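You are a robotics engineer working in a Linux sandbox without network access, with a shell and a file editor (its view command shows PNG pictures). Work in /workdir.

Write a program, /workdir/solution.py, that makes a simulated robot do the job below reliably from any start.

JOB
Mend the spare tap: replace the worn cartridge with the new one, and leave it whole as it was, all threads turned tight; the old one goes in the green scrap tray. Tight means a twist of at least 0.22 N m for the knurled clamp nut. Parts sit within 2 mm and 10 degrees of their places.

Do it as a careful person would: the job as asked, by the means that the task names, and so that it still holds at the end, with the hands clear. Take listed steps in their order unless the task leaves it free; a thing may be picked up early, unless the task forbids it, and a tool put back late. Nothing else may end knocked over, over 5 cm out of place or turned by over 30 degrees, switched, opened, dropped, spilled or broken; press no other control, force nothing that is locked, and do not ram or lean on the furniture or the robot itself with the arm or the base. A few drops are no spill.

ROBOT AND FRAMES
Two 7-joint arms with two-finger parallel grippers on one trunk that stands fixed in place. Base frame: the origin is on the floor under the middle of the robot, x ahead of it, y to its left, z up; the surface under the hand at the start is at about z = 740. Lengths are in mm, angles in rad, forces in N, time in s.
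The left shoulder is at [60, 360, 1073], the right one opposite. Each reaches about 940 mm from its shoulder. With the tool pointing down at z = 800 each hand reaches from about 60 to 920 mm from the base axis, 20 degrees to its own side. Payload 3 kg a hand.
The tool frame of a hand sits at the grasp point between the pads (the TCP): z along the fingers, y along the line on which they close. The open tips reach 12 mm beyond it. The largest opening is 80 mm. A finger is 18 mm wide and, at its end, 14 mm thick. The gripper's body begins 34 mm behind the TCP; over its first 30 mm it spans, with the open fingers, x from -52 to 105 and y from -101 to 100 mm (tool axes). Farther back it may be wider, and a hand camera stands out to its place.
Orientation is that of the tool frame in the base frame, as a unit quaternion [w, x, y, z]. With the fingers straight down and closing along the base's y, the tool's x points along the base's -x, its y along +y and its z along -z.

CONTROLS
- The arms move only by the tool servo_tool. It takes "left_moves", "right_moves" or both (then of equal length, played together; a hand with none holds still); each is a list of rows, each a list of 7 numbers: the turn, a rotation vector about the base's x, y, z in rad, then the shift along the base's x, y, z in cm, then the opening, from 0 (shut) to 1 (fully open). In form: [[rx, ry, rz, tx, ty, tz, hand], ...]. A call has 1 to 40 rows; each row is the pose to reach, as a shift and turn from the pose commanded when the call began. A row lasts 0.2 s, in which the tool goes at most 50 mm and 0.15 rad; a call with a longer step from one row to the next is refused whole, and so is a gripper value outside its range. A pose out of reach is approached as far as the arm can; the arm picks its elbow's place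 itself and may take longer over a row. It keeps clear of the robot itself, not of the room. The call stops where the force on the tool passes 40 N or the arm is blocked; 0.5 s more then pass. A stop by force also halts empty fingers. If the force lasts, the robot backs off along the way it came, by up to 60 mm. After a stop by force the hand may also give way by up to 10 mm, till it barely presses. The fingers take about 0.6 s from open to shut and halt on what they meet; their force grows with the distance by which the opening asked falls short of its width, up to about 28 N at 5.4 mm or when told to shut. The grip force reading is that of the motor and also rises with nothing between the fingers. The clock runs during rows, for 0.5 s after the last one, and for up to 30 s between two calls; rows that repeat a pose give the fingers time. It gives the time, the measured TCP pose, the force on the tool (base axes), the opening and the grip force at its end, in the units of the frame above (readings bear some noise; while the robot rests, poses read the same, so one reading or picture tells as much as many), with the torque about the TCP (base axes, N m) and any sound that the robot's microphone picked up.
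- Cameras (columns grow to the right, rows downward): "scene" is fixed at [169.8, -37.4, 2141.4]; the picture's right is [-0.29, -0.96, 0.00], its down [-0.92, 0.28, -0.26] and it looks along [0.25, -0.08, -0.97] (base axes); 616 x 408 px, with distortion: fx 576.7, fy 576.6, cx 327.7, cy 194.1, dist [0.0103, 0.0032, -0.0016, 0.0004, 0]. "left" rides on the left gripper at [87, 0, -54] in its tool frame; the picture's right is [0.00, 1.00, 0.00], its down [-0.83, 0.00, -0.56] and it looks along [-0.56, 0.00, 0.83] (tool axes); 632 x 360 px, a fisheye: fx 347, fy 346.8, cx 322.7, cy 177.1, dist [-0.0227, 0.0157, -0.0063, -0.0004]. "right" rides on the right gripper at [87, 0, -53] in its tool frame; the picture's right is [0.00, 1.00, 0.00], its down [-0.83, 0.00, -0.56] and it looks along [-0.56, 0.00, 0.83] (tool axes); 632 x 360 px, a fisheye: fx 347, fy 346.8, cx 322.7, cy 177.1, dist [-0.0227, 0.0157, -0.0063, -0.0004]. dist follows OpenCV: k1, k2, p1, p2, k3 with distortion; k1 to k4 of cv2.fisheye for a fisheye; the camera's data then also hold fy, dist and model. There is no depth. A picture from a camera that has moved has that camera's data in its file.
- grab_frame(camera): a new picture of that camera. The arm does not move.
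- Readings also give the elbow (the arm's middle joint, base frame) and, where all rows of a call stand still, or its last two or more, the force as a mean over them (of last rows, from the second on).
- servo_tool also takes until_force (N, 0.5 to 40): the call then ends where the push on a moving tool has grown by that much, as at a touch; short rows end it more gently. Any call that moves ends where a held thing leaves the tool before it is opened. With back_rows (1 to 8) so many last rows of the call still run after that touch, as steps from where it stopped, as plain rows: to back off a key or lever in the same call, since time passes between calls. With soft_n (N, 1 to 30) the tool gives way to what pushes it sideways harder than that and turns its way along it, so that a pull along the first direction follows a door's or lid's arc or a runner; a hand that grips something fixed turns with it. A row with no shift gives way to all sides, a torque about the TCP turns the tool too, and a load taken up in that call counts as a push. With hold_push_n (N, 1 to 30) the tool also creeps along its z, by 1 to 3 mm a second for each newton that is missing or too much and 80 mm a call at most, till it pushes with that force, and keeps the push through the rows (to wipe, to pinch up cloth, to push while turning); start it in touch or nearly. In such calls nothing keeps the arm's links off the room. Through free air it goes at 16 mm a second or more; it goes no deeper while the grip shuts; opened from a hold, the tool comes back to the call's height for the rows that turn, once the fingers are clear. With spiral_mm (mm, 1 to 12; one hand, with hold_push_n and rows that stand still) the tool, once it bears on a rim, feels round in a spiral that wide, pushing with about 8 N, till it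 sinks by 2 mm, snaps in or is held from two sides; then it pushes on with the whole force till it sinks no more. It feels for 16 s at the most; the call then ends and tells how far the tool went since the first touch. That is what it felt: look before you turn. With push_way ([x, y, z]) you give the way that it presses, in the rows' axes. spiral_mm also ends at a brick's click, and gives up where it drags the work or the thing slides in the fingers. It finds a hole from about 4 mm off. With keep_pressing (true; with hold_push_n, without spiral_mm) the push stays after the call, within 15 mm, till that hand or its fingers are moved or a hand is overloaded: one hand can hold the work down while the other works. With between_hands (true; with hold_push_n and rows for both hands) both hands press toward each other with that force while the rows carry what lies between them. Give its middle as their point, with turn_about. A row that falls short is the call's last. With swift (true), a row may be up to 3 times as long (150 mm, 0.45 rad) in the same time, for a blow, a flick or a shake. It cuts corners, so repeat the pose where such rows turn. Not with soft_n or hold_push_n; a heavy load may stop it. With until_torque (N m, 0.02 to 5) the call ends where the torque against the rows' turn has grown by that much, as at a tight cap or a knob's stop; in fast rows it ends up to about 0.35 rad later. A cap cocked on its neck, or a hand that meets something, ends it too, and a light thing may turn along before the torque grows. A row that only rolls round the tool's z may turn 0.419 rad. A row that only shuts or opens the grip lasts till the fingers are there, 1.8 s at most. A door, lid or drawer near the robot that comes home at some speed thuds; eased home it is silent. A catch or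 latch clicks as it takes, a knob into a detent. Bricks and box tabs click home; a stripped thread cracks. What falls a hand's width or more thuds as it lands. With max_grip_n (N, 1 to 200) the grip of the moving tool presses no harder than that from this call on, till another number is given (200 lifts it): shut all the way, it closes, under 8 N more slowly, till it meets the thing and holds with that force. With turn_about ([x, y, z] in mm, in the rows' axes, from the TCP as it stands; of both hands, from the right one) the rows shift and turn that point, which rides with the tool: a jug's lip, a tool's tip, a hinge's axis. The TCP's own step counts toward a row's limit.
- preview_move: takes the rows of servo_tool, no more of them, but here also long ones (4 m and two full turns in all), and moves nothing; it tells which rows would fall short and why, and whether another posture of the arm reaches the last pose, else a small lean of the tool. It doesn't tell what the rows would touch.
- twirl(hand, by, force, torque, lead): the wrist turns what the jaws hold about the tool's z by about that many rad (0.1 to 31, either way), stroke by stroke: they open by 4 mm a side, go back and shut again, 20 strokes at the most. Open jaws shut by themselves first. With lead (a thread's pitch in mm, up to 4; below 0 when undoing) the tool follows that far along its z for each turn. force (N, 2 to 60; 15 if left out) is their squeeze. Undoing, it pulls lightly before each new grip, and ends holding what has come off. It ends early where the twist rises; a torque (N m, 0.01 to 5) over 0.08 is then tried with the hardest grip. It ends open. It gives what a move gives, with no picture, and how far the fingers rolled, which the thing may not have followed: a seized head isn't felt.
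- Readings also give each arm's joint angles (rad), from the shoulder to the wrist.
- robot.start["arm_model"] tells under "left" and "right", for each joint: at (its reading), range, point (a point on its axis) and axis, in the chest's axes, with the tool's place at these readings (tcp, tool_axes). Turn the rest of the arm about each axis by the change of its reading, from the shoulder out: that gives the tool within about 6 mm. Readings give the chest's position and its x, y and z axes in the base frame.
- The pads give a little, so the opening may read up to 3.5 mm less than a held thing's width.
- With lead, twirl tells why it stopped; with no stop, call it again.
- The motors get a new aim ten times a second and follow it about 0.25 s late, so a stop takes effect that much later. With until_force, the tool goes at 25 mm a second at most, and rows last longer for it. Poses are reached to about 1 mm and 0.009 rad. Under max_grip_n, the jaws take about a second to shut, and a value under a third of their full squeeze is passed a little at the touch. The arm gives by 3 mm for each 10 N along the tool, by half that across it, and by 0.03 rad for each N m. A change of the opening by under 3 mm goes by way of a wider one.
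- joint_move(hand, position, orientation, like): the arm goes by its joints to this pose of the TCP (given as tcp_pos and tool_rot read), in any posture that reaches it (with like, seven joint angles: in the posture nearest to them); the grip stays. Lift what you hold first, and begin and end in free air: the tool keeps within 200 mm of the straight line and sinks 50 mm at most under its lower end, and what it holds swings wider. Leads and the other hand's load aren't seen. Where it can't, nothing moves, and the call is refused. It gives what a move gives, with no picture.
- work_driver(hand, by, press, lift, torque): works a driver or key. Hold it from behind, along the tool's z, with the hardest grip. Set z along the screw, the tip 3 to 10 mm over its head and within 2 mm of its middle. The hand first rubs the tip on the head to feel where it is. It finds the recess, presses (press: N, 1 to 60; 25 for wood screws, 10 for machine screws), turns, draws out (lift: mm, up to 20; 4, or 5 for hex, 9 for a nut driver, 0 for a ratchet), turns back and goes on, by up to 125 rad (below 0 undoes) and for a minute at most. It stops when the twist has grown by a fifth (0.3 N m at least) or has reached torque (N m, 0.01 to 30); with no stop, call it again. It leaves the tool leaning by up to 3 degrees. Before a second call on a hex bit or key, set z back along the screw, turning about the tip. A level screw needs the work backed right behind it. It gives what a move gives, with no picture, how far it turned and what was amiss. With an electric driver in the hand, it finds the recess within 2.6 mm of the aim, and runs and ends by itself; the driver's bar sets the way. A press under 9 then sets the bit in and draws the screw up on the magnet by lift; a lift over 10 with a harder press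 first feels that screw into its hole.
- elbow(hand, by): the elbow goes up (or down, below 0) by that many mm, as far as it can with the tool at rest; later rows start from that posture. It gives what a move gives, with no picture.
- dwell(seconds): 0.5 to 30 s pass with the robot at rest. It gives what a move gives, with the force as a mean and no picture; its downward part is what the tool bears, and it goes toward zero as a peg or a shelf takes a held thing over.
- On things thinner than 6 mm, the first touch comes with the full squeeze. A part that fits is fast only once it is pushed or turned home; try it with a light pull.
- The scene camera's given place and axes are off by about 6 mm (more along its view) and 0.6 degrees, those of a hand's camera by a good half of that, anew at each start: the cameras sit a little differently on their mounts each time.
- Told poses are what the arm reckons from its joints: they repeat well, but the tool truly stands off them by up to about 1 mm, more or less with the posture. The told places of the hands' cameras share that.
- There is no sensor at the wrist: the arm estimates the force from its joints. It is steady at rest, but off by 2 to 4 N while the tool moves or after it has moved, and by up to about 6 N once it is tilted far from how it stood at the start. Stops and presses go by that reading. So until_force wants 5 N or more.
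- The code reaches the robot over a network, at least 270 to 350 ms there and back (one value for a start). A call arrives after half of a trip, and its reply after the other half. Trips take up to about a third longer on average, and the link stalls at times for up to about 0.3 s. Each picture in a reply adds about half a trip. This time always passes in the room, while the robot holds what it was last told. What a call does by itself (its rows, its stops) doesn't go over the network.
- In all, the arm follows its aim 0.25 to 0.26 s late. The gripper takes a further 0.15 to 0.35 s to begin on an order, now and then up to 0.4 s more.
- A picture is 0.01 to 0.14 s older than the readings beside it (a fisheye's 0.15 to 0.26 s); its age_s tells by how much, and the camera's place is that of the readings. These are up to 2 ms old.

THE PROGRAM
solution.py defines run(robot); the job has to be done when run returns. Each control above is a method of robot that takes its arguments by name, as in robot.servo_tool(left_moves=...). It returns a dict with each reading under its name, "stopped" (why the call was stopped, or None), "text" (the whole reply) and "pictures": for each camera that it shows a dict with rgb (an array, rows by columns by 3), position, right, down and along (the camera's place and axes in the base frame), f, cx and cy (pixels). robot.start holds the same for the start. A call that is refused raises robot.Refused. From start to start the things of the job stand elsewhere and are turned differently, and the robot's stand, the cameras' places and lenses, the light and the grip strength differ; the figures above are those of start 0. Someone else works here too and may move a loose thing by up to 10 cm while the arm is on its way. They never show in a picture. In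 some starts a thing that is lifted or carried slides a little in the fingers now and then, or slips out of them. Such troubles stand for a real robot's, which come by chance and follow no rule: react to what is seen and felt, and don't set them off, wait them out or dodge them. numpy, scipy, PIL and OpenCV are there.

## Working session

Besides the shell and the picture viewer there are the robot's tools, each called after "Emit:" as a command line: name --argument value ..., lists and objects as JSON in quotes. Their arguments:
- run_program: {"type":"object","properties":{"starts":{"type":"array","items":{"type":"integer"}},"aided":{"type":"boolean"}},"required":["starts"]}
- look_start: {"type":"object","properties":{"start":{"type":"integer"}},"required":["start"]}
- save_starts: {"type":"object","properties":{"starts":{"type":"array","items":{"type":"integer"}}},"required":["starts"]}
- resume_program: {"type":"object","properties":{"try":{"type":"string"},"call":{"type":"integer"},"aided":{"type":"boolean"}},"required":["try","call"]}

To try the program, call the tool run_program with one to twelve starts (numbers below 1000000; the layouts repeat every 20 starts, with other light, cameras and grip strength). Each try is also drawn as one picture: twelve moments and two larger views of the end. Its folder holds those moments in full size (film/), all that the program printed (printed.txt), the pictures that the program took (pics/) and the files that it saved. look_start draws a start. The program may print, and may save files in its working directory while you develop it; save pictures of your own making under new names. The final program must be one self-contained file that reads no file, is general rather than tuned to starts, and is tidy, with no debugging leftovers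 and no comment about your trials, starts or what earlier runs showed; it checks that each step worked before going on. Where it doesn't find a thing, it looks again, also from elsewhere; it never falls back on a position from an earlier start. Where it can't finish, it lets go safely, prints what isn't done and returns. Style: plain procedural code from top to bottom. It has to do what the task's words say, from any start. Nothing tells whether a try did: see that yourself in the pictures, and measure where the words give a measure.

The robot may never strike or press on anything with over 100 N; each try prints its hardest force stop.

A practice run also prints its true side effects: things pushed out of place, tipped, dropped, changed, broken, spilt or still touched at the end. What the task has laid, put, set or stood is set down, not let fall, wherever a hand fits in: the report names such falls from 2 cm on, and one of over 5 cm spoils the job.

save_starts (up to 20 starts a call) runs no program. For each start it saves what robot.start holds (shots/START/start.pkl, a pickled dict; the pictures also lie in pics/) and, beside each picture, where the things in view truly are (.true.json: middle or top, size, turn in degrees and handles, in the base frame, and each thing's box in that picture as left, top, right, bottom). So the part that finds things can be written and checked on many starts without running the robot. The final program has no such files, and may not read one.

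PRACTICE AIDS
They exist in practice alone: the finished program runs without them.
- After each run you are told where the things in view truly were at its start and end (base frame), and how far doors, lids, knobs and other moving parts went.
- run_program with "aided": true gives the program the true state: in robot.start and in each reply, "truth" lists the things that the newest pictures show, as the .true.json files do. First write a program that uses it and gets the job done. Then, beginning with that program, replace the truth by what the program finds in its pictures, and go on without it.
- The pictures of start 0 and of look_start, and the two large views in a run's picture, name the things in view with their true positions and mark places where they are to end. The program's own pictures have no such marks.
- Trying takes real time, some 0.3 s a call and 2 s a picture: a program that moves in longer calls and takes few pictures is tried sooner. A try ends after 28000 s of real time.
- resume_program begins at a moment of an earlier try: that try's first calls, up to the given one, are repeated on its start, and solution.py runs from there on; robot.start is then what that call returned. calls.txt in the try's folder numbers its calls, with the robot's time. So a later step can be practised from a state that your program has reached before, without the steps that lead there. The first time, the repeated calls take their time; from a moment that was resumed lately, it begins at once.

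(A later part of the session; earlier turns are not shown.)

```bash
cd /workdir; wc -l src/*.py; cat src/70_job.py
```

```text
   99 src/00_head.py
  148 src/10_shapes.py
   57 src/20_models.py
  146 src/30_vision.py
  204 src/40_search.py
  174 src/50_arm.py
  343 src/60_plan.py
  566 src/70_job.py
 1737 total
# ---------------------------------------------------------------- looking

SURE, CLEAR = 0.33, 0.47
STEM_TOP = TABLE + 167.6
PITCH = 1.5
THREAD = 3 * PITCH
CAMERA = np.array([87.0, 0.0, -53.0])


def view_of(spot, yaw, length):
    """The hand pose from which the camera looks at a spot from that far."""
    hand = hand_pose((0, 0, 0), yaw)
    return shifted(hand, spot - apply(hand, CAMERA + length * np.array([-0.56, 0, 0.83])))


def near_tap(point, reach):
    return "body" in state["at"] and np.linalg.norm(point[:2] - state["at"]["body"][:2, 3]) < reach


def best_of(finds):
    return max(finds, key=lambda find: find[0])


def survey_bench(name):
    """Find the tap, calibrate the camera on it, and chart the bench with the tray and the new cartridge."""
    state.update(dict.fromkeys(CHARTS, np.full(MAP_SIZE, 999.0)), mount=np.eye(4), at={})
    shots, score = [], 0.0
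    for place in ((450, -270, 1120), (480, 0, 1120), (400, -200, 1150), (520, -250, 1100)):
        if score < 0.3:
            move(hand_pose(place, 0, -15))
            shots.append(take_shot())
        if score < 0.3 and len(shots) > 1:
            learn_wood(shots)
            score, tap = best_of(search(name, [shot], colour_seeds(name, [shot], [100], 3), "standing")
                                 for shot in shots)
    if score < 0.3:
        raise Trouble("the tap was not found")
    count = len(shots)
    for yaw, height in ((-50, 260), (20, 215), (100, 250), (165, 215)):
        move(hand_pose(tap[:3, 3] + height * UP, yaw))
        shots.append(take_shot())
    for used in (count, count + 1, count + 4):
        tap = fit(tap_shapes(), tap, shots[:used], [], STANDING, (10, 8, 6, 4, 3, 2, 1.5, 1),
                  mount_freedom=(4, 4, 6, 0.006, 0.006, 0.006))
    if min(quality(name, tap, [shot]) for shot in shots[count:]) < SURE:
        raise Setback("it was not made out from all sides")
    state["at"][name] = tap
    state["turning_place"] = tap[:2, 3] + (-50, 60)
    for other, height in (("tray", 4), ("new", 28)):
        score, T = search(other, shots[:count], colour_seeds(other, shots[:count], [height], 4), "standing")
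        if score > 0.3:
            state["at"][other] = T
    map_bench(shots)
    locate("tray")
    locate("new")
    return True


def is_seated(name, T, proud):
    """Whether a part at T sits on its seat, or at most so far above it."""
    off = inverse(state["at"]["body"] @ SEAT[name]) @ T
    return (np.hypot(*off[:2, 3]) < 2.5 and -2.5 < off[2, 3] < 1.8 + proud and tilt_of(off) < 6
            and (name != "lever" or abs(yaw_of(off)) < 10))


def close_shots(spot, lengths):
    """Two pictures of a spot from different sides."""
    covers, obstacles, shots = scene(state["held"]), obstacles_now(), []
    views = [dict(cost=posture_cost(hand) + length / 15, hand=hand) for yaw in range(-60, 166, 15)
             for length in lengths for hand in [view_of(spot, yaw, length)]
             if load_points(hand)[:, 2].min(initial=np.inf) > TABLE + 90]
    around = spot + lattice([-12, 12], [-12, 12], [0, 12])

    def more_cost(view):
        covered = hidden(covers, around, apply(view["hand"], CAMERA)).mean()
        return 3 * crowding(way_down(view["hand"]), 80, obstacles) + 40 * covered

    for _ in range(2):
        best = cheapest(views, more_cost)
        if best:
            travel(best["hand"])
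            shots.append(take_shot())
            views = [view for view in views if abs(hand_yaw(view["hand"]) - hand_yaw(best["hand"])) > 70]
    return shots


def examine(name, spot):
    """Look at a spot from close by, for the thing's likeliest pose around there and its quality."""
    shots = close_shots(spot, (200, 240, 290, 350) if name in SEAT else (330, 380))
    if not shots:
        return 0.0, None
    seeds = [seed for seed in colour_seeds(name, shots, [100] if name == "body" else [12, 45], 4)
             if np.linalg.norm((seed - spot)[:2]) < 130]
    if name not in SEAT:
        return search(name, shots, [spot] + seeds, "standing")
    on_seat = fit(SHAPES[name], state["at"]["body"] @ SEAT[name], shots, scene(), ANYHOW, (4, 3, 2, 1.5, 1))
    score, T = best_of([(quality(name, on_seat, shots), on_seat), search(name, shots, [spot] + seeds, "resting")])
    if score < 0.55:
        seeds = [spot, spot + 30 * UP] if spot[2] > TABLE + 90 else [seed + 15 * UP for seed in [spot] + seeds[:1]]
        leaning_score, leaning = search(name, shots, seeds, "leaning")
        score, T = best_of([(score, T), (leaning_score - 0.04, leaning)])
    return score, T


def likely_spots(name):
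    """Spots where a missing thing may be: where it was last, on the tap, and what one overview after another shows."""
    if name in state["last_seen"]:
        last = state["last_seen"][name]
        spots = [middle_of(name, last)]
        if name in SEAT:
            below = np.array([*spots[0][:2], floor_at(spots[0]) + 12])
            spots = [middle_of(name, state["at"]["body"] @ SEAT[name]), below]
        yield from spots if near_tap(last[:3, 3], 20) else spots[::-1]
    shots = []
    for x, y, yaw in ((-20, -110, 0), (-20, 140, 0), (60, -40, 160), (50, -130, 90), (50, 60, -70), (-60, 0, 20)):
        travel(hand_pose((*state["turning_place"] + (x, y), 1100), yaw, -15))
        shots = shots[-2:] + [take_shot()]
        seeds = colour_seeds(name, shots, [100] if name == "body" else [12, 45], 5)
        finds = [search(name, shots, [seed], "resting" if name in SEAT else "standing") for seed in seeds]
        yield from [middle_of(name, T) for score, T in sorted(finds, key=lambda find: -find[0])[:2] if score > 0.22]


def locate(name):
    """See to it that a thing's place is known. The search ends at a clear find, or else takes the best one."""
    if is_known(name):
        return
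    if name != "body":
        locate("body")
    if not state["held"]:
        state["opening"] = 1.0
    finds, tried = [(0.0, None)], []
    for spot in likely_spots(name):
        possible = (name == "body" or near_tap(spot, 480)) and on_map("to_tall", spot) > -10
        if possible and all(np.linalg.norm(spot - other) > 25 for other in tried):
            tried.append(spot)
            finds.append(examine(name, spot))
        if best_of(finds)[0] > CLEAR - 0.08 * (name == "old") - 0.01 * len(tried):
            break
    score, T = best_of(finds)
    if score < SURE:
        raise Trouble(f"the {name} was not found")
    if name == "ring" and T[2, 2] < 0:
        T = T @ pose((0, 0, 9), about("x", 180))
    if name in SEAT and is_seated(name, T, THREAD * (name == "nut")):
        state["stack"].append(name)
    else:
        state["at"][name] = T


def confirm(name, shot):
    """Correct a thing's place by a picture from close by, and tell whether it is about where it was."""
    before = state["at"][name]
    fits = [fit(shapes_of(name), before @ pose(turn=about("z", yaw)), [shot], scene(name), STANDING)
            for yaw in ((0, 30, -30) if name in ("old", "new") else (0,))]
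    score, T = best_of((quality(name, T, [shot]), T) for T in fits)
    if score < SURE - 0.06 * (apart(before, T) < 4):
        forget(name)
        locate(name)
        return False
    state["at"][name] = T
    return apart(before, T) < 6


def check_grasp(shot):
    """See how the held part sits in the fingers, and tell whether that is about as was thought."""
    name, hand, before = state["held"], state["hand"], pose_of(state["held"])
    span = np.arange(-10, 10.1, 1.0)
    finds = [(quality(name, before, [shot]) + 0.05, before)]
    for sideways in ([0], span):
        shifts = lattice(sideways, [0], span) @ hand[:3, :3].T
        freedom = (5 if len(sideways) > 1 else 1e-3, 1e-3, 5, 1e-5, 0.2, 0.2 if name == "lever" else 1e-5)
        for pitch in (0, 12, -12, 25, -25):
            T = hand @ pose(turn=about("y", pitch)) @ state["grasp"]
            T = shifted(T, shifts[rough_match(SHAPES[name], T, shifts, [shot], []).argmax()])
            T = fit(SHAPES[name], T, [shot], [], freedom, (3, 2, 1.5, 1), hand[:3, :3])
            finds.append((quality(name, T, [shot]) - 0.004 * apart(before, T) - 0.1 * (len(sideways) > 1), T))
    score, T = best_of(finds)
    if score < SURE - 0.05 or apart(before, T) < 2:
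        return True
    state["grasp"] = inverse(hand) @ T
    return apart(before, T) < 4


def check_groove(shot):
    """Dark stripes on the new cartridge mark the ends of its groove: see whether one faces the camera."""
    T = pose_of("new")
    camera = apply(inverse(T), camera_of(shot)[:3, 3])
    facing = 90 * round(np.degrees(np.arctan2(camera[1], camera[0])) / 90)
    angles = np.radians(facing + np.arange(-36, 37, 1.5))
    spots = np.array([[(17.2 * np.cos(angle), 17.2 * np.sin(angle), z) for angle in angles] for z in range(17, 31, 2)])
    tints = sample(shot["tints"], project(shot, apply(T, spots))).mean(0)
    blue = tints[:, 0] + tints[:, 2]
    striped = np.median(blue) - blue[14:-14].min() > 0.3
    if striped == (facing % 180 == 0):
        state["grasp"] = state["grasp"] @ pose(turn=about("z", 90))


# ---------------------------------------------------------------- handling parts

TIGHT = 0.22
NUT_GRIP = 34.0
STROKE = (-55.0, 145.0)  # the hand's yaws between which it turns the nut

# The height above the bench at which each part, coming down, first meets the tap.
ENTRY = {"old": 120.0, "new": 120.0, "ring": 137.0, "nut": 120.0, "dome": 136.0, "lever": 167.6}


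def touch(target, step=10.0, force=7.0):
    """Go to a hand pose, but stop at a touch; tell by how much the hand stayed short of it."""
    move(target, step, until_force=force)
    return np.linalg.norm(target[:3, 3] - state["hand"][:3, 3])


def let_go(spare=SPARE_OPENING):
    """Open the fingers and draw them back."""
    state["held"] = None
    set_fingers(state["width"] + spare)
    move(backed(state["hand"], 50), 15.0)


def lift_clear(back=0):
    """Gently draw the held part back by so much, or else lift it off the tap; tell whether it came."""
    top = TABLE + 135 if state["held"] in ("old", "new") else STEM_TOP
    height = max(top + 15 - load_points(state["hand"])[:, 2].min(), 15)
    return touch(backed(state["hand"], back) if back else raised(state["hand"], height), 5.0, 12.0) < 5


def push(shift, pressing):
    """Shift the hand slowly, pressing down or not; tell whether it was held up."""
    if not pressing:
        return touch(shifted(state["hand"], shift), 5.0, 15.0) > np.linalg.norm(shift) / 2
    rows = [row()] * 5 + [row(shift=share * shift) for share in np.linspace(0, 1, int(np.linalg.norm(shift) / 6) + 1)]
    return bool(servo(rows, hold_push_n=4, push_way=[0, 0, -1]))


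def nudge(name):
    """Push a part into the open with the shut fingers."""
    plan = plan_nudge(name)
    if not plan:
        raise Trouble("there is no room to grip it")
    state["opening"] = 0.0
    travel(backed(plan["hand"], 70), plan["hand"], shifted(plan["hand"], plan["shift"]))
    before = pose_of(name)
    if confirm(name, take_shot()):
        hand = shifted(plan["hand"], (middle_of(name, pose_of(name)) - middle_of(name, before)) * [1, 1, 0])
        blocked = touch(backed(hand, 6)) > 3
        if not blocked:
            touch(hand, 2.0, 5.0)
            blocked = push(plan["shift"], plan["on_top"])
        move(backed(state["hand"], 70), 15.0)
        forget(name)
        locate(name)
        if blocked or np.linalg.norm(middle_of(name, pose_of(name)) - middle_of(name, before)) < 6:
            raise mishap(plan["hand"], "it does not let itself be pushed")


def make_room(name):
    """Clear the way to a part that cannot be gripped: take up a neighbour, or else push the part itself."""
    T = pose_of(name)
    for other in SEAT:
        if other != name and other in state["at"] and np.linalg.norm((pose_of(other) - T)[:2, 3]) < 180:
            if plan_grasp(name, T, 3, other) and plan_grasp(other, pose_of(other), 3):
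                return pick(other)
    if name in state["stack"]:
        raise Trouble("there is no room to grip it")
    nudge(name)


def pick(name):
    """Take a part, off the tap or from wherever it lies."""
    if state["held"]:
        spots = free_spots(state["held"])
        set_down(state["held"], [(cost + max(0.0, 170 - np.linalg.norm(spot[:2] - pose_of(name)[:2, 3])), spot)
                                 for cost, spot in spots])
    for part in SEAT:
        locate(part)
    for _ in range(5):
        seated, before = name in state["stack"], pose_of(name)
        plan = plan_grasp(name, before, 0) or not seated and plan_grasp(name, before, 3)
        if not plan:
            make_room(name)
            raise Setback("there was no room to grip it")
        opening = min(80.0, plan["opening"])
        state["opening"] = opening / 80
        travel(backed(plan["hand"], plan["back"]), plan["hand"])
        if confirm("body" if seated else name, take_shot()):
            break
    else:
        raise Setback("it does not stay in one place")
    T = pose_of(name)
    hand = T @ inverse(before) @ plan["hand"]
    if seated and name == "nut":
        roll_to(STROKE[0])
        hand = hand_pose(hand[:3, 3], STROKE[0])
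    blocked = touch(hand) > 4
    if not blocked:
        set_fingers(0)
    if blocked or not -4.5 < state["width"] - plan["width"] < 2:
        set_fingers(opening)
        move(backed(hand, plan["back"]), 15.0)
        forget(name)
        raise mishap(hand, "the fingers did not get hold of it")
    grasp = inverse(hand) @ T
    grasp[[0, 2], 3] += (inverse(state["hand"]) @ hand)[[0, 2], 3]
    if seated and name == "nut":
        unscrew(opening)
    forget(name)
    state.update(held=name, grasp=grasp, fitting=plan["rank"] == 0)
    if not lift_clear(0 if near_tap(T[:3, 3], 25) else plan["back"]):
        forget(name)
        let_go()
        raise Setback("it sticks")
    shot = take_shot()
    check_grasp(shot)
    if name == "new" and state["fitting"]:
        check_groove(shot)


def unscrew(opening):
    """Turn the gripped nut stroke by stroke until a light pull lifts it off its thread."""
    rise = PITCH * (STROKE[1] - STROKE[0]) / 360
    bottom = state["hand"][:3, 3]
    for stroke in range(1, 15):
        roll_to(STROKE[1], rise)
        top = bottom + min(stroke * rise, THREAD) * UP
        if stroke * rise > THREAD and touch(hand_pose(top + 7 * UP, STROKE[1]), 2.0) < 1.5:
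            return
        set_fingers(opening)
        roll_to(STROKE[0])
        move(hand_pose(top, STROKE[0]))
        set_fingers(0)
    let_go()
    raise Trouble("it does not come off its thread")


def set_down(name, spots):
    """Set the held part down on one of the spots."""
    plan = plan_rest(name, spots)
    if not plan:
        raise Trouble("there is no room to set it down")
    travel(raised(plan["hand"], 35), plan["hand"])
    shot = take_shot()
    if not check_grasp(shot):
        raise Setback("it slid in the fingers")
    if floor_at(plan["settled"][:3, 3]) > TABLE and not confirm("tray", shot):
        raise Setback("the tray was moved")
    if touch(raised(plan["hand"], 8), force=6.0) < 2:
        touch(raised(plan["hand"], 0 if plan["fall"] else -6), 2.0, 5.0)
    if state["hand"][2, 3] - plan["hand"][2, 3] > 18:
        move(raised(state["hand"], 60), 15.0)
        raise mishap(plan["hand"], "something is in the way")
    state["at"][name] = plan["settled"]
    let_go(SPARE_OPENING if hand_lean(state["hand"]) < 10 else 8)
    confirm(name, take_shot())


def plan_seat(name):
    """The hand pose at which the held part is home, or the nut on top of its thread."""
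    seats = [dict(cost=posture_cost(hand), hand=hand) for hand in seat_hands(name, state["grasp"])]
    if not seats:
        raise Setback("it is askew in the fingers")
    seat = cheapest(seats, lambda option: min(crowding([option["hand"]], 80, []), RANK)) or seats[0]
    return raised(seat["hand"], THREAD * (name == "nut"))


def put_on(name):
    """Slide the held part onto its seat, let go, and see that it sits there."""
    bottom = SEAT[name][2, 3] + THREAD * (name == "nut")
    top = 135 if name == "new" else STEM_TOP - TABLE
    travel(raised(plan_seat(name), top + 15 - bottom))
    shot = take_shot()
    if not check_grasp(shot):
        raise Setback("it slid in the fingers")
    if not confirm("body", shot):
        raise Setback("the tap was moved")
    seat = plan_seat(name)
    travel(raised(seat, top + 10 - bottom))
    if touch(raised(seat, ENTRY[name] + 4 - bottom), force=6.0) < 2:
        touch(raised(seat, -5), 2.0, 6.0)
    short, before = state["hand"][2, 3] - seat[2, 3], np.inf
    while 1.5 < short < before - 1:
        servo([row()] * 5, hold_push_n=8, spiral_mm=4, push_way=[0, 0, -1])
        short, before = state["hand"][2, 3] - seat[2, 3], short
    if short > 2.5:
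        state["fitting"] = False
        lift_clear()
        raise Setback(f"it stays {short:.0f} mm short of its seat")
    state["stack"].append(name)
    let_go()
    check_seat(name, THREAD * (name == "nut"))


def check_seat(name, proud):
    """See that the part on top of the tap sits there, at most so far above its seat."""
    shot = take_shot()
    confirm("body", shot)
    seat = pose_of(name)
    forget(name)
    freedom = (0.1, 0.1, 5, 0.01, 0.02, 0.05 if name == "lever" else 1e-5)
    T = fit(SHAPES[name], raised(seat, proud), [shot], scene(), freedom)
    if quality(name, T, [shot]) < SURE or not is_seated(name, T, proud):
        raise Setback("it does not sit right")
    state["stack"].append(name)


def reach_round_nut(place):
    """Wind the open hand back to the start of a stroke, with the nut between the fingers."""
    roll_to(STROKE[1])
    if touch(hand_pose(place, STROKE[1])) > 3:
        raise Setback("the fingers do not get round it")


def twist_in_turning():
    """Turn the hand on in short steps, and tell the mean twist against that in N m."""
    twists = []
    for _ in range(6):
        servo([row((0, 0, -0.065 * count)) for count in range(1, 5)])
        twists.append(state["twist"])
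    return np.mean(twists[1:])


def tighten():
    """Run the nut down its thread and turn it until it is tight. The pads slip before the thread could strip."""
    _, height, width, back, _ = GRIPS["nut"][0]
    place, turns = apply(pose_of("nut"), (0, 0, height + back)), (STROKE[1] - STROKE[0]) / 360
    state["opening"] = (width + SPARE_OPENING) / 80
    travel(hand_pose(place + 50 * UP, STROKE[1]))
    for stroke in range(5):
        reach_round_nut(place + (THREAD - stroke * turns * PITCH) * UP)
        set_fingers(0, force=NUT_GRIP)
        roll_to(STROKE[0], -turns * PITCH - 0.8)
        set_fingers(width + SPARE_OPENING)
    for _ in range(6):
        reach_round_nut(place)
        take_in(state["robot"].twirl(hand="right", by=3.0, force=NUT_GRIP, torque=TIGHT + 0.1, lead=PITCH))
        reach_round_nut(place)
        idle = twist_in_turning()
        set_fingers(0, force=NUT_GRIP)
        twist = twist_in_turning() - idle
        set_fingers(width + SPARE_OPENING)
        if twist >= TIGHT:
            break
    move(raised(state["hand"], 50), 15.0)
    check_seat("nut", 0.0)
    print(f"The clamp nut holds a twist of {twist:.2f} N m.")
    return twist >= TIGHT


# ---------------------------------------------------------------- the job

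def stands_on_bench(name):
    T = state["at"][name]
    return tilt_of(T) < 8 and T[2, 3] < TABLE + 8


def lies_in_tray(name):
    skin = apply(inverse(state["at"]["tray"]) @ state["at"][name], SKINS[name])
    return np.abs(skin[:, :2]).max() < 57 and skin[:, 2].min() < 12


def take_off(name):
    locate("body")
    locate(name)
    if name in state["at"] and stands_on_bench(name):
        return True
    if state["held"] != name:
        pick(name)
    set_down(name, free_spots(name))
    return False


def scrap(name):
    for needed in ("body", name, "tray"):
        locate(needed)
    if name in state["at"] and lies_in_tray(name):
        return True
    if state["held"] != name:
        pick(name)
    set_down(name, tray_spots() + [(cost + RANK, spot) for cost, spot in free_spots(name)])
    return False


def put_back(name):
    locate("body")
    locate(name)
    if name in state["stack"]:
        return name != "nut" or tighten()
    if state["held"] != name:
        pick(name)
    if state["fitting"] and seat_hands(name, state["grasp"]):
        put_on(name)
    else:
        set_down(name, free_spots(name))
    return False


def check_tray(name):
    """Look once more whether the worn cartridge is in the tray."""
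    if name in state["at"] and "tray" in state["at"]:
        shots = close_shots(middle_of(name, state["at"][name]), (200, 240, 290))
        if all(quality(name, state["at"][name], [shot]) < SURE - 0.05 for shot in shots):
            forget("tray")
            forget(name)
    return scrap(name)


def persist(step, name):
    """Work at a step until it tells that it is done."""
    for _ in range(24):
        try:
            if step(name):
                return
        except (Setback, state["robot"].Refused) as setback:
            print(f"{name}: {setback}")
    raise Trouble("it did not work in many tries")


def empty_hand(name):
    if state["held"]:
        locate("body")
        set_down(name, free_spots(name))
    return True


def withdraw():
    """Set down what is still held, and lift the open hand clear."""
    try:
        persist(empty_hand, state["held"])
    except Trouble:
        print(f"There is no place for the {state['held']}; it is lowered where it is.")
        state["held"] = None
        touch(raised(state["hand"], TABLE + 12 - state["hand"][2, 3]), force=6.0)
    set_fingers(min(80.0, state["width"] + SPARE_OPENING))
    move(raised(state["hand"], max(0.0, 1080 - state["hand"][2, 3])))


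STEPS = [(survey_bench, "body", "find the tap, the tray and the new cartridge"),
         (take_off, "lever", "take off the lever"),
         (take_off, "dome", "take off the dome"),
         (take_off, "nut", "unscrew the clamp nut"),
         (take_off, "ring", "take off the thrust ring"),
         (scrap, "old", "put the worn cartridge in the tray"),
         (put_back, "new", "put in the new cartridge"),
         (put_back, "ring", "put back the thrust ring"),
         (put_back, "nut", "screw the clamp nut tight"),
         (put_back, "dome", "put back the dome"),
         (put_back, "lever", "put back the lever"),
         (check_tray, "old", "see that the worn cartridge is still in the tray")]


def run(robot):
    state.update(robot=robot, mount=np.eye(4), at={}, last_seen={}, mishaps=[], bumped=False, held=None,
                 opening=1.0, stack=["old", "ring", "nut", "dome", "lever"], arm=robot.start["arm_model"]["right"],
                 chest=pose(robot.start["chest position"], np.transpose(robot.start["chest axes"])))
    take_in(robot.start)
    park_left_arm()
    for number, (step, name, words) in enumerate(STEPS):
        try:
            persist(step, name)
        except Trouble as trouble:
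            print(f"Could not {words}: {trouble}.")
            print("Not done:", "; ".join(words for _, _, words in STEPS[number:]))
            break
    else:
        print("The tap is mended.")
    withdraw()
```

```bash
cd /workdir; cat src/00_head.py src/50_arm.py
```

```text
"""Mend the spare tap with the right arm and its hand camera.

Every part is known by its shape and is found by fitting that shape to the edges in the
pictures. Lengths are in mm, and a pose is a 4 x 4 matrix in the base frame.
"""
import itertools

import cv2
import numpy as np
from scipy import ndimage
from scipy.spatial.transform import Rotation

UP = np.array([0.0, 0.0, 1.0])

# What the program knows as it goes:
#   robot, arm, chest            the robot, its right arm's model and its chest's pose
#   hand, width, joints, twist   the newest readings; opening is what the fingers are told
#   mount, wood                  corrections for the camera's seat and for the colour of the light
#   at, stack, last_seen         poses of loose things, names of the parts on the tap, last poses of missing things
#   held, grasp, fitting         the part in the hand, its pose there, and whether it can be put on like that
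#   to_clutter, to_edge, to_tall charts of the distance to strange things, the bench's edge, the leaflet or a wall
#   turning_place                a place beside the tap above which the hand has room to turn
#   mishaps, bumped              hand poses that did not work, and whether the last move ran into something
state = {}


class Setback(Exception):
    """A step did not work, but another try may."""


class Trouble(Exception):
    """A step did not work and cannot be made good."""


# ---------------------------------------------------------------- poses

def pose(position=(0, 0, 0), turn=np.eye(3)):
    T = np.eye(4)
    T[:3, :3] = turn
    T[:3, 3] = position
    return T


def about(axis, degrees):
    return Rotation.from_euler(axis, degrees, degrees=True).as_matrix()


def rotation(vector):
    return Rotation.from_rotvec(vector).as_matrix()


def turn_between(A, B):
    """Rotation vector, in base axes, that takes the orientation of A to that of B."""
    return Rotation.from_matrix(B[:3, :3] @ A[:3, :3].T).as_rotvec()


def inverse(T):
    return pose(-T[:3, :3].T @ T[:3, 3], T[:3, :3].T)


def apply(T, points):
    return np.asarray(points, float) @ T[:3, :3].T + T[:3, 3]


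def shifted(T, shift):
    return pose(T[:3, 3] + shift, T[:3, :3])


def unit(vectors):
    return vectors / (np.linalg.norm(vectors, axis=-1, keepdims=True) + 1e-9)


def yaw_of(T):
    return np.degrees(np.arctan2(T[1, 0] - T[0, 1], T[0, 0] + T[1, 1]))


def tilt_of(T):
    return np.degrees(np.arccos(np.clip(T[2, 2], -1, 1)))


def apart(A, B):
    """How far two poses differ, in mm, with a degree counted as 0.4 mm."""
    return np.linalg.norm(A[:3, 3] - B[:3, 3]) + 0.4 * np.degrees(np.linalg.norm(turn_between(A, B)))


def apart_in_plan(A, B):
    return apart(shifted(A, (B[2, 3] - A[2, 3]) * UP), B)


def swing(start, end):
    """Shortest rotation that takes one direction to another."""
    axis = np.cross(start, end)
    return rotation(unit(axis) * np.arctan2(np.linalg.norm(axis), np.dot(start, end)))


def wrap(degrees, period=360.0):
    return (degrees + period / 2) % period - period / 2


# ---------------------------------------------------------------- the arm

DOWN = np.diag([-1.0, 1.0, -1.0])
ELBOW_ROOM = 140.0


def hand_pose(position, yaw=0.0, pitch=0.0):
    """Fingers down. At yaw 0 the camera is on the robot's side; pitch tips the fingers away from it."""
    return pose(position, about("z", yaw) @ about("y", -pitch) @ DOWN)


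def hand_yaw(hand):
    return wrap(yaw_of(hand[:3, :3] @ DOWN) - 45) + 45


def hand_lean(hand):
    return 180 - tilt_of(hand)


def raised(hand, height):
    return shifted(hand, height * UP)


def backed(hand, length):
    return hand @ pose((0, 0, -length))


def between(start, end, step):
    """Hand poses along a straight way, turning only through the wrist's free range."""
    yaws = [hand_yaw(start), hand_yaw(end)]
    leans = [Rotation.from_matrix(swing(-UP, hand[:3, 2])).as_rotvec() for hand in (start, end)]
    shift = end[:3, 3] - start[:3, 3]
    turn = np.radians(abs(yaws[1] - yaws[0])) + np.linalg.norm(leans[1] - leans[0])
    count = max(1, int(np.ceil(max(np.linalg.norm(shift) / step, turn / 0.14))))
    return [pose(start[:3, 3] + share * shift, rotation(leans[0] + share * (leans[1] - leans[0]))
                 @ about("z", yaws[0] + share * (yaws[1] - yaws[0])) @ DOWN)
            for share in np.arange(1, count + 1) / count]


def poses_along(route, step):
    return [hand for leg in zip(route, route[1:]) for hand in between(*leg, step)]


def forget(name):
    """Note that a thing is no longer where it was thought to be."""
    state["last_seen"][name] = pose_of(name)
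    state["at"].pop(name, None)
    if name in state["stack"]:
        state["stack"].remove(name)
    if name == state["held"]:
        state["held"] = None


def take_in(reply):
    """Keep the readings of a reply, and tell why the call was stopped, if it was."""
    w, x, y, z = reply["right_tool_rot"]
    state["hand"] = pose(reply["right_tcp_pos"], Rotation.from_quat([x, y, z, w]).as_matrix())
    state["width"], state["joints"] = reply["right_grip_width"], np.array(reply["right_joint angles"])
    state["twist"] = reply["right_torque"][2]
    stopped = reply.get("stopped") or ""
    if state["held"] and (state["width"] < 3 or "left the tool" in stopped):
        forget(state["held"])
        raise Setback("it slipped out of the fingers")
    return stopped


def row(turn=(0, 0, 0), shift=(0, 0, 0)):
    return [*map(float, turn), *(float(mm) / 10 for mm in shift), state["opening"]]


def row_to(hand):
    return row(turn_between(state["hand"], hand), hand[:3, 3] - state["hand"][:3, 3])


def servo(rows, **options):
    return take_in(state["robot"].servo_tool(right_moves=rows, **options))


def move(target, step=40.0, **options):
    """Go straight to a hand pose, by at most step mm a row."""
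    for _ in range(8):
        way = between(state["hand"], target, step)
        rows = [row_to(hand) for hand in way[:21]]
        stopped = servo(rows + rows[-1:], **options)
        if stopped or len(way) <= 21:
            return stopped
    return "the arm does not get there"


def roll_to(yaw, rise=0.0):
    """Turn the upright hand on the spot."""
    turn = np.radians(yaw - hand_yaw(state["hand"]))
    count = max(6, int(abs(turn) / 0.4) + 1)
    rows = [row(share * turn * -state["hand"][:3, 2], share * rise * UP) for share in np.arange(1, count + 1) / count]
    return servo(rows + rows[-1:])


def arm_axes(joints):
    """A point on each joint's axis, the axes' directions and the hand's pose, at these joint angles."""
    model, T, points, axes = state["arm"], state["chest"], [], []
    for angle, point, axis in zip(joints - model["at"], np.array(model["point"]), np.array(model["axis"])):
        points.append(apply(T, point))
        axes.append(T[:3, :3] @ axis)
        turn = rotation(angle * axis)
        T = T @ pose(point - turn @ point, turn)
    return np.array(points), np.array(axes), T @ pose(model["tcp"], np.transpose(model["tool_axes"]))


def follow(joints, hand, swivel=0.0):
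    """The joint angles at a hand pose near by: the arm turns its joints the least, and swivels its elbow by so much."""
    for _ in range(3):
        points, axes, now = arm_axes(joints)
        slopes = np.c_[np.cross(axes, now[:3, 3] - points) / 300, axes].T
        idle = np.linalg.svd(slopes)[2][-1]
        joints = joints + np.linalg.pinv(slopes, 1e-3) @ np.r_[(hand - now)[:3, 3] / 300, turn_between(now, hand)]
        joints, swivel = joints + swivel * idle * np.sign(idle[0] - idle[2]), 0.0
    return joints


def postures(joints, route):
    return list(itertools.accumulate(poses_along(route, 40), follow, initial=joints))


def strain(joints, route):
    """Above 0 where, along a route, the elbow nears the wall, the upper arm twists far or a joint
    nears its end; above 1 where the arm would not get through."""
    way, (low, high) = np.array(postures(joints, route)), np.transpose(state["arm"]["range"])
    room = on_map("to_tall", np.array([[250, arm_axes(posture)[0][3, 1]] for posture in way])).min()
    return max((ELBOW_ROOM - room) / 20, np.abs(way[:, 2]).max() - 1.0, 1 + 10 * np.max([low - way, way - high]))


def plan_swivel(joints, route):
    """The postures through which to swivel the elbow before going along a route, and the strain that remains."""
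    chains = [list(itertools.accumulate([step] * 8, lambda posture, by: follow(posture, route[0], by), initial=joints))
              for step in (-0.35, 0.35)]
    choices = [(chain[1:count + 1], strain(chain[count], route)) for chain in chains for count in range(len(chain))]
    return min(choices, key=lambda choice: max(choice[1], -0.6) + 0.04 * len(choice[0]))


def swivel_to(joints):
    x, y, z, w = Rotation.from_matrix(state["hand"][:3, :3]).as_quat().tolist()
    try:
        take_in(state["robot"].joint_move(hand="right", position=state["hand"][:3, 3].tolist(),
                                          orientation=[w, x, y, z], like=joints.tolist()))
    except state["robot"].Refused:
        print("The elbow cannot be swivelled here.")


def in_reach(hand):
    route, home = [raised(hand, 150), backed(hand, 60), hand], np.array(state["arm"]["at"])
    joints = postures(home, [arm_axes(home)[2], route[0]])[-1]
    if strain(joints, route) > 1 and plan_swivel(joints, route)[1] > 1:
        return False
    rows = [row_to(step) for step in between(state["hand"], route[0], 80)[::-3][::-1] + route[1:]]
    return hand_lean(hand) < 10 or "every row is in reach" in state["robot"].preview_move(right_moves=rows)["text"]


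def set_fingers(width, force=200):
    state["opening"] = float(np.clip(width / 80, 0, 1))
    return servo([row()] * 2, max_grip_n=force)


def take_shot():
    picture = state["robot"].grab_frame(camera="right")["pictures"]["right"]
    return make_shot(picture, state["hand"], state["width"])


def park_left_arm():
    shift = np.array([400, 430, 1200]) - state["robot"].start["left_tcp_pos"]
    count = int(np.linalg.norm(shift) / 40) + 1
    rows = [[0, 0, 0, *map(float, shift * (i + 1) / count / 10), 1] for i in range(count)]
    take_in(state["robot"].servo_tool(left_moves=rows))
```

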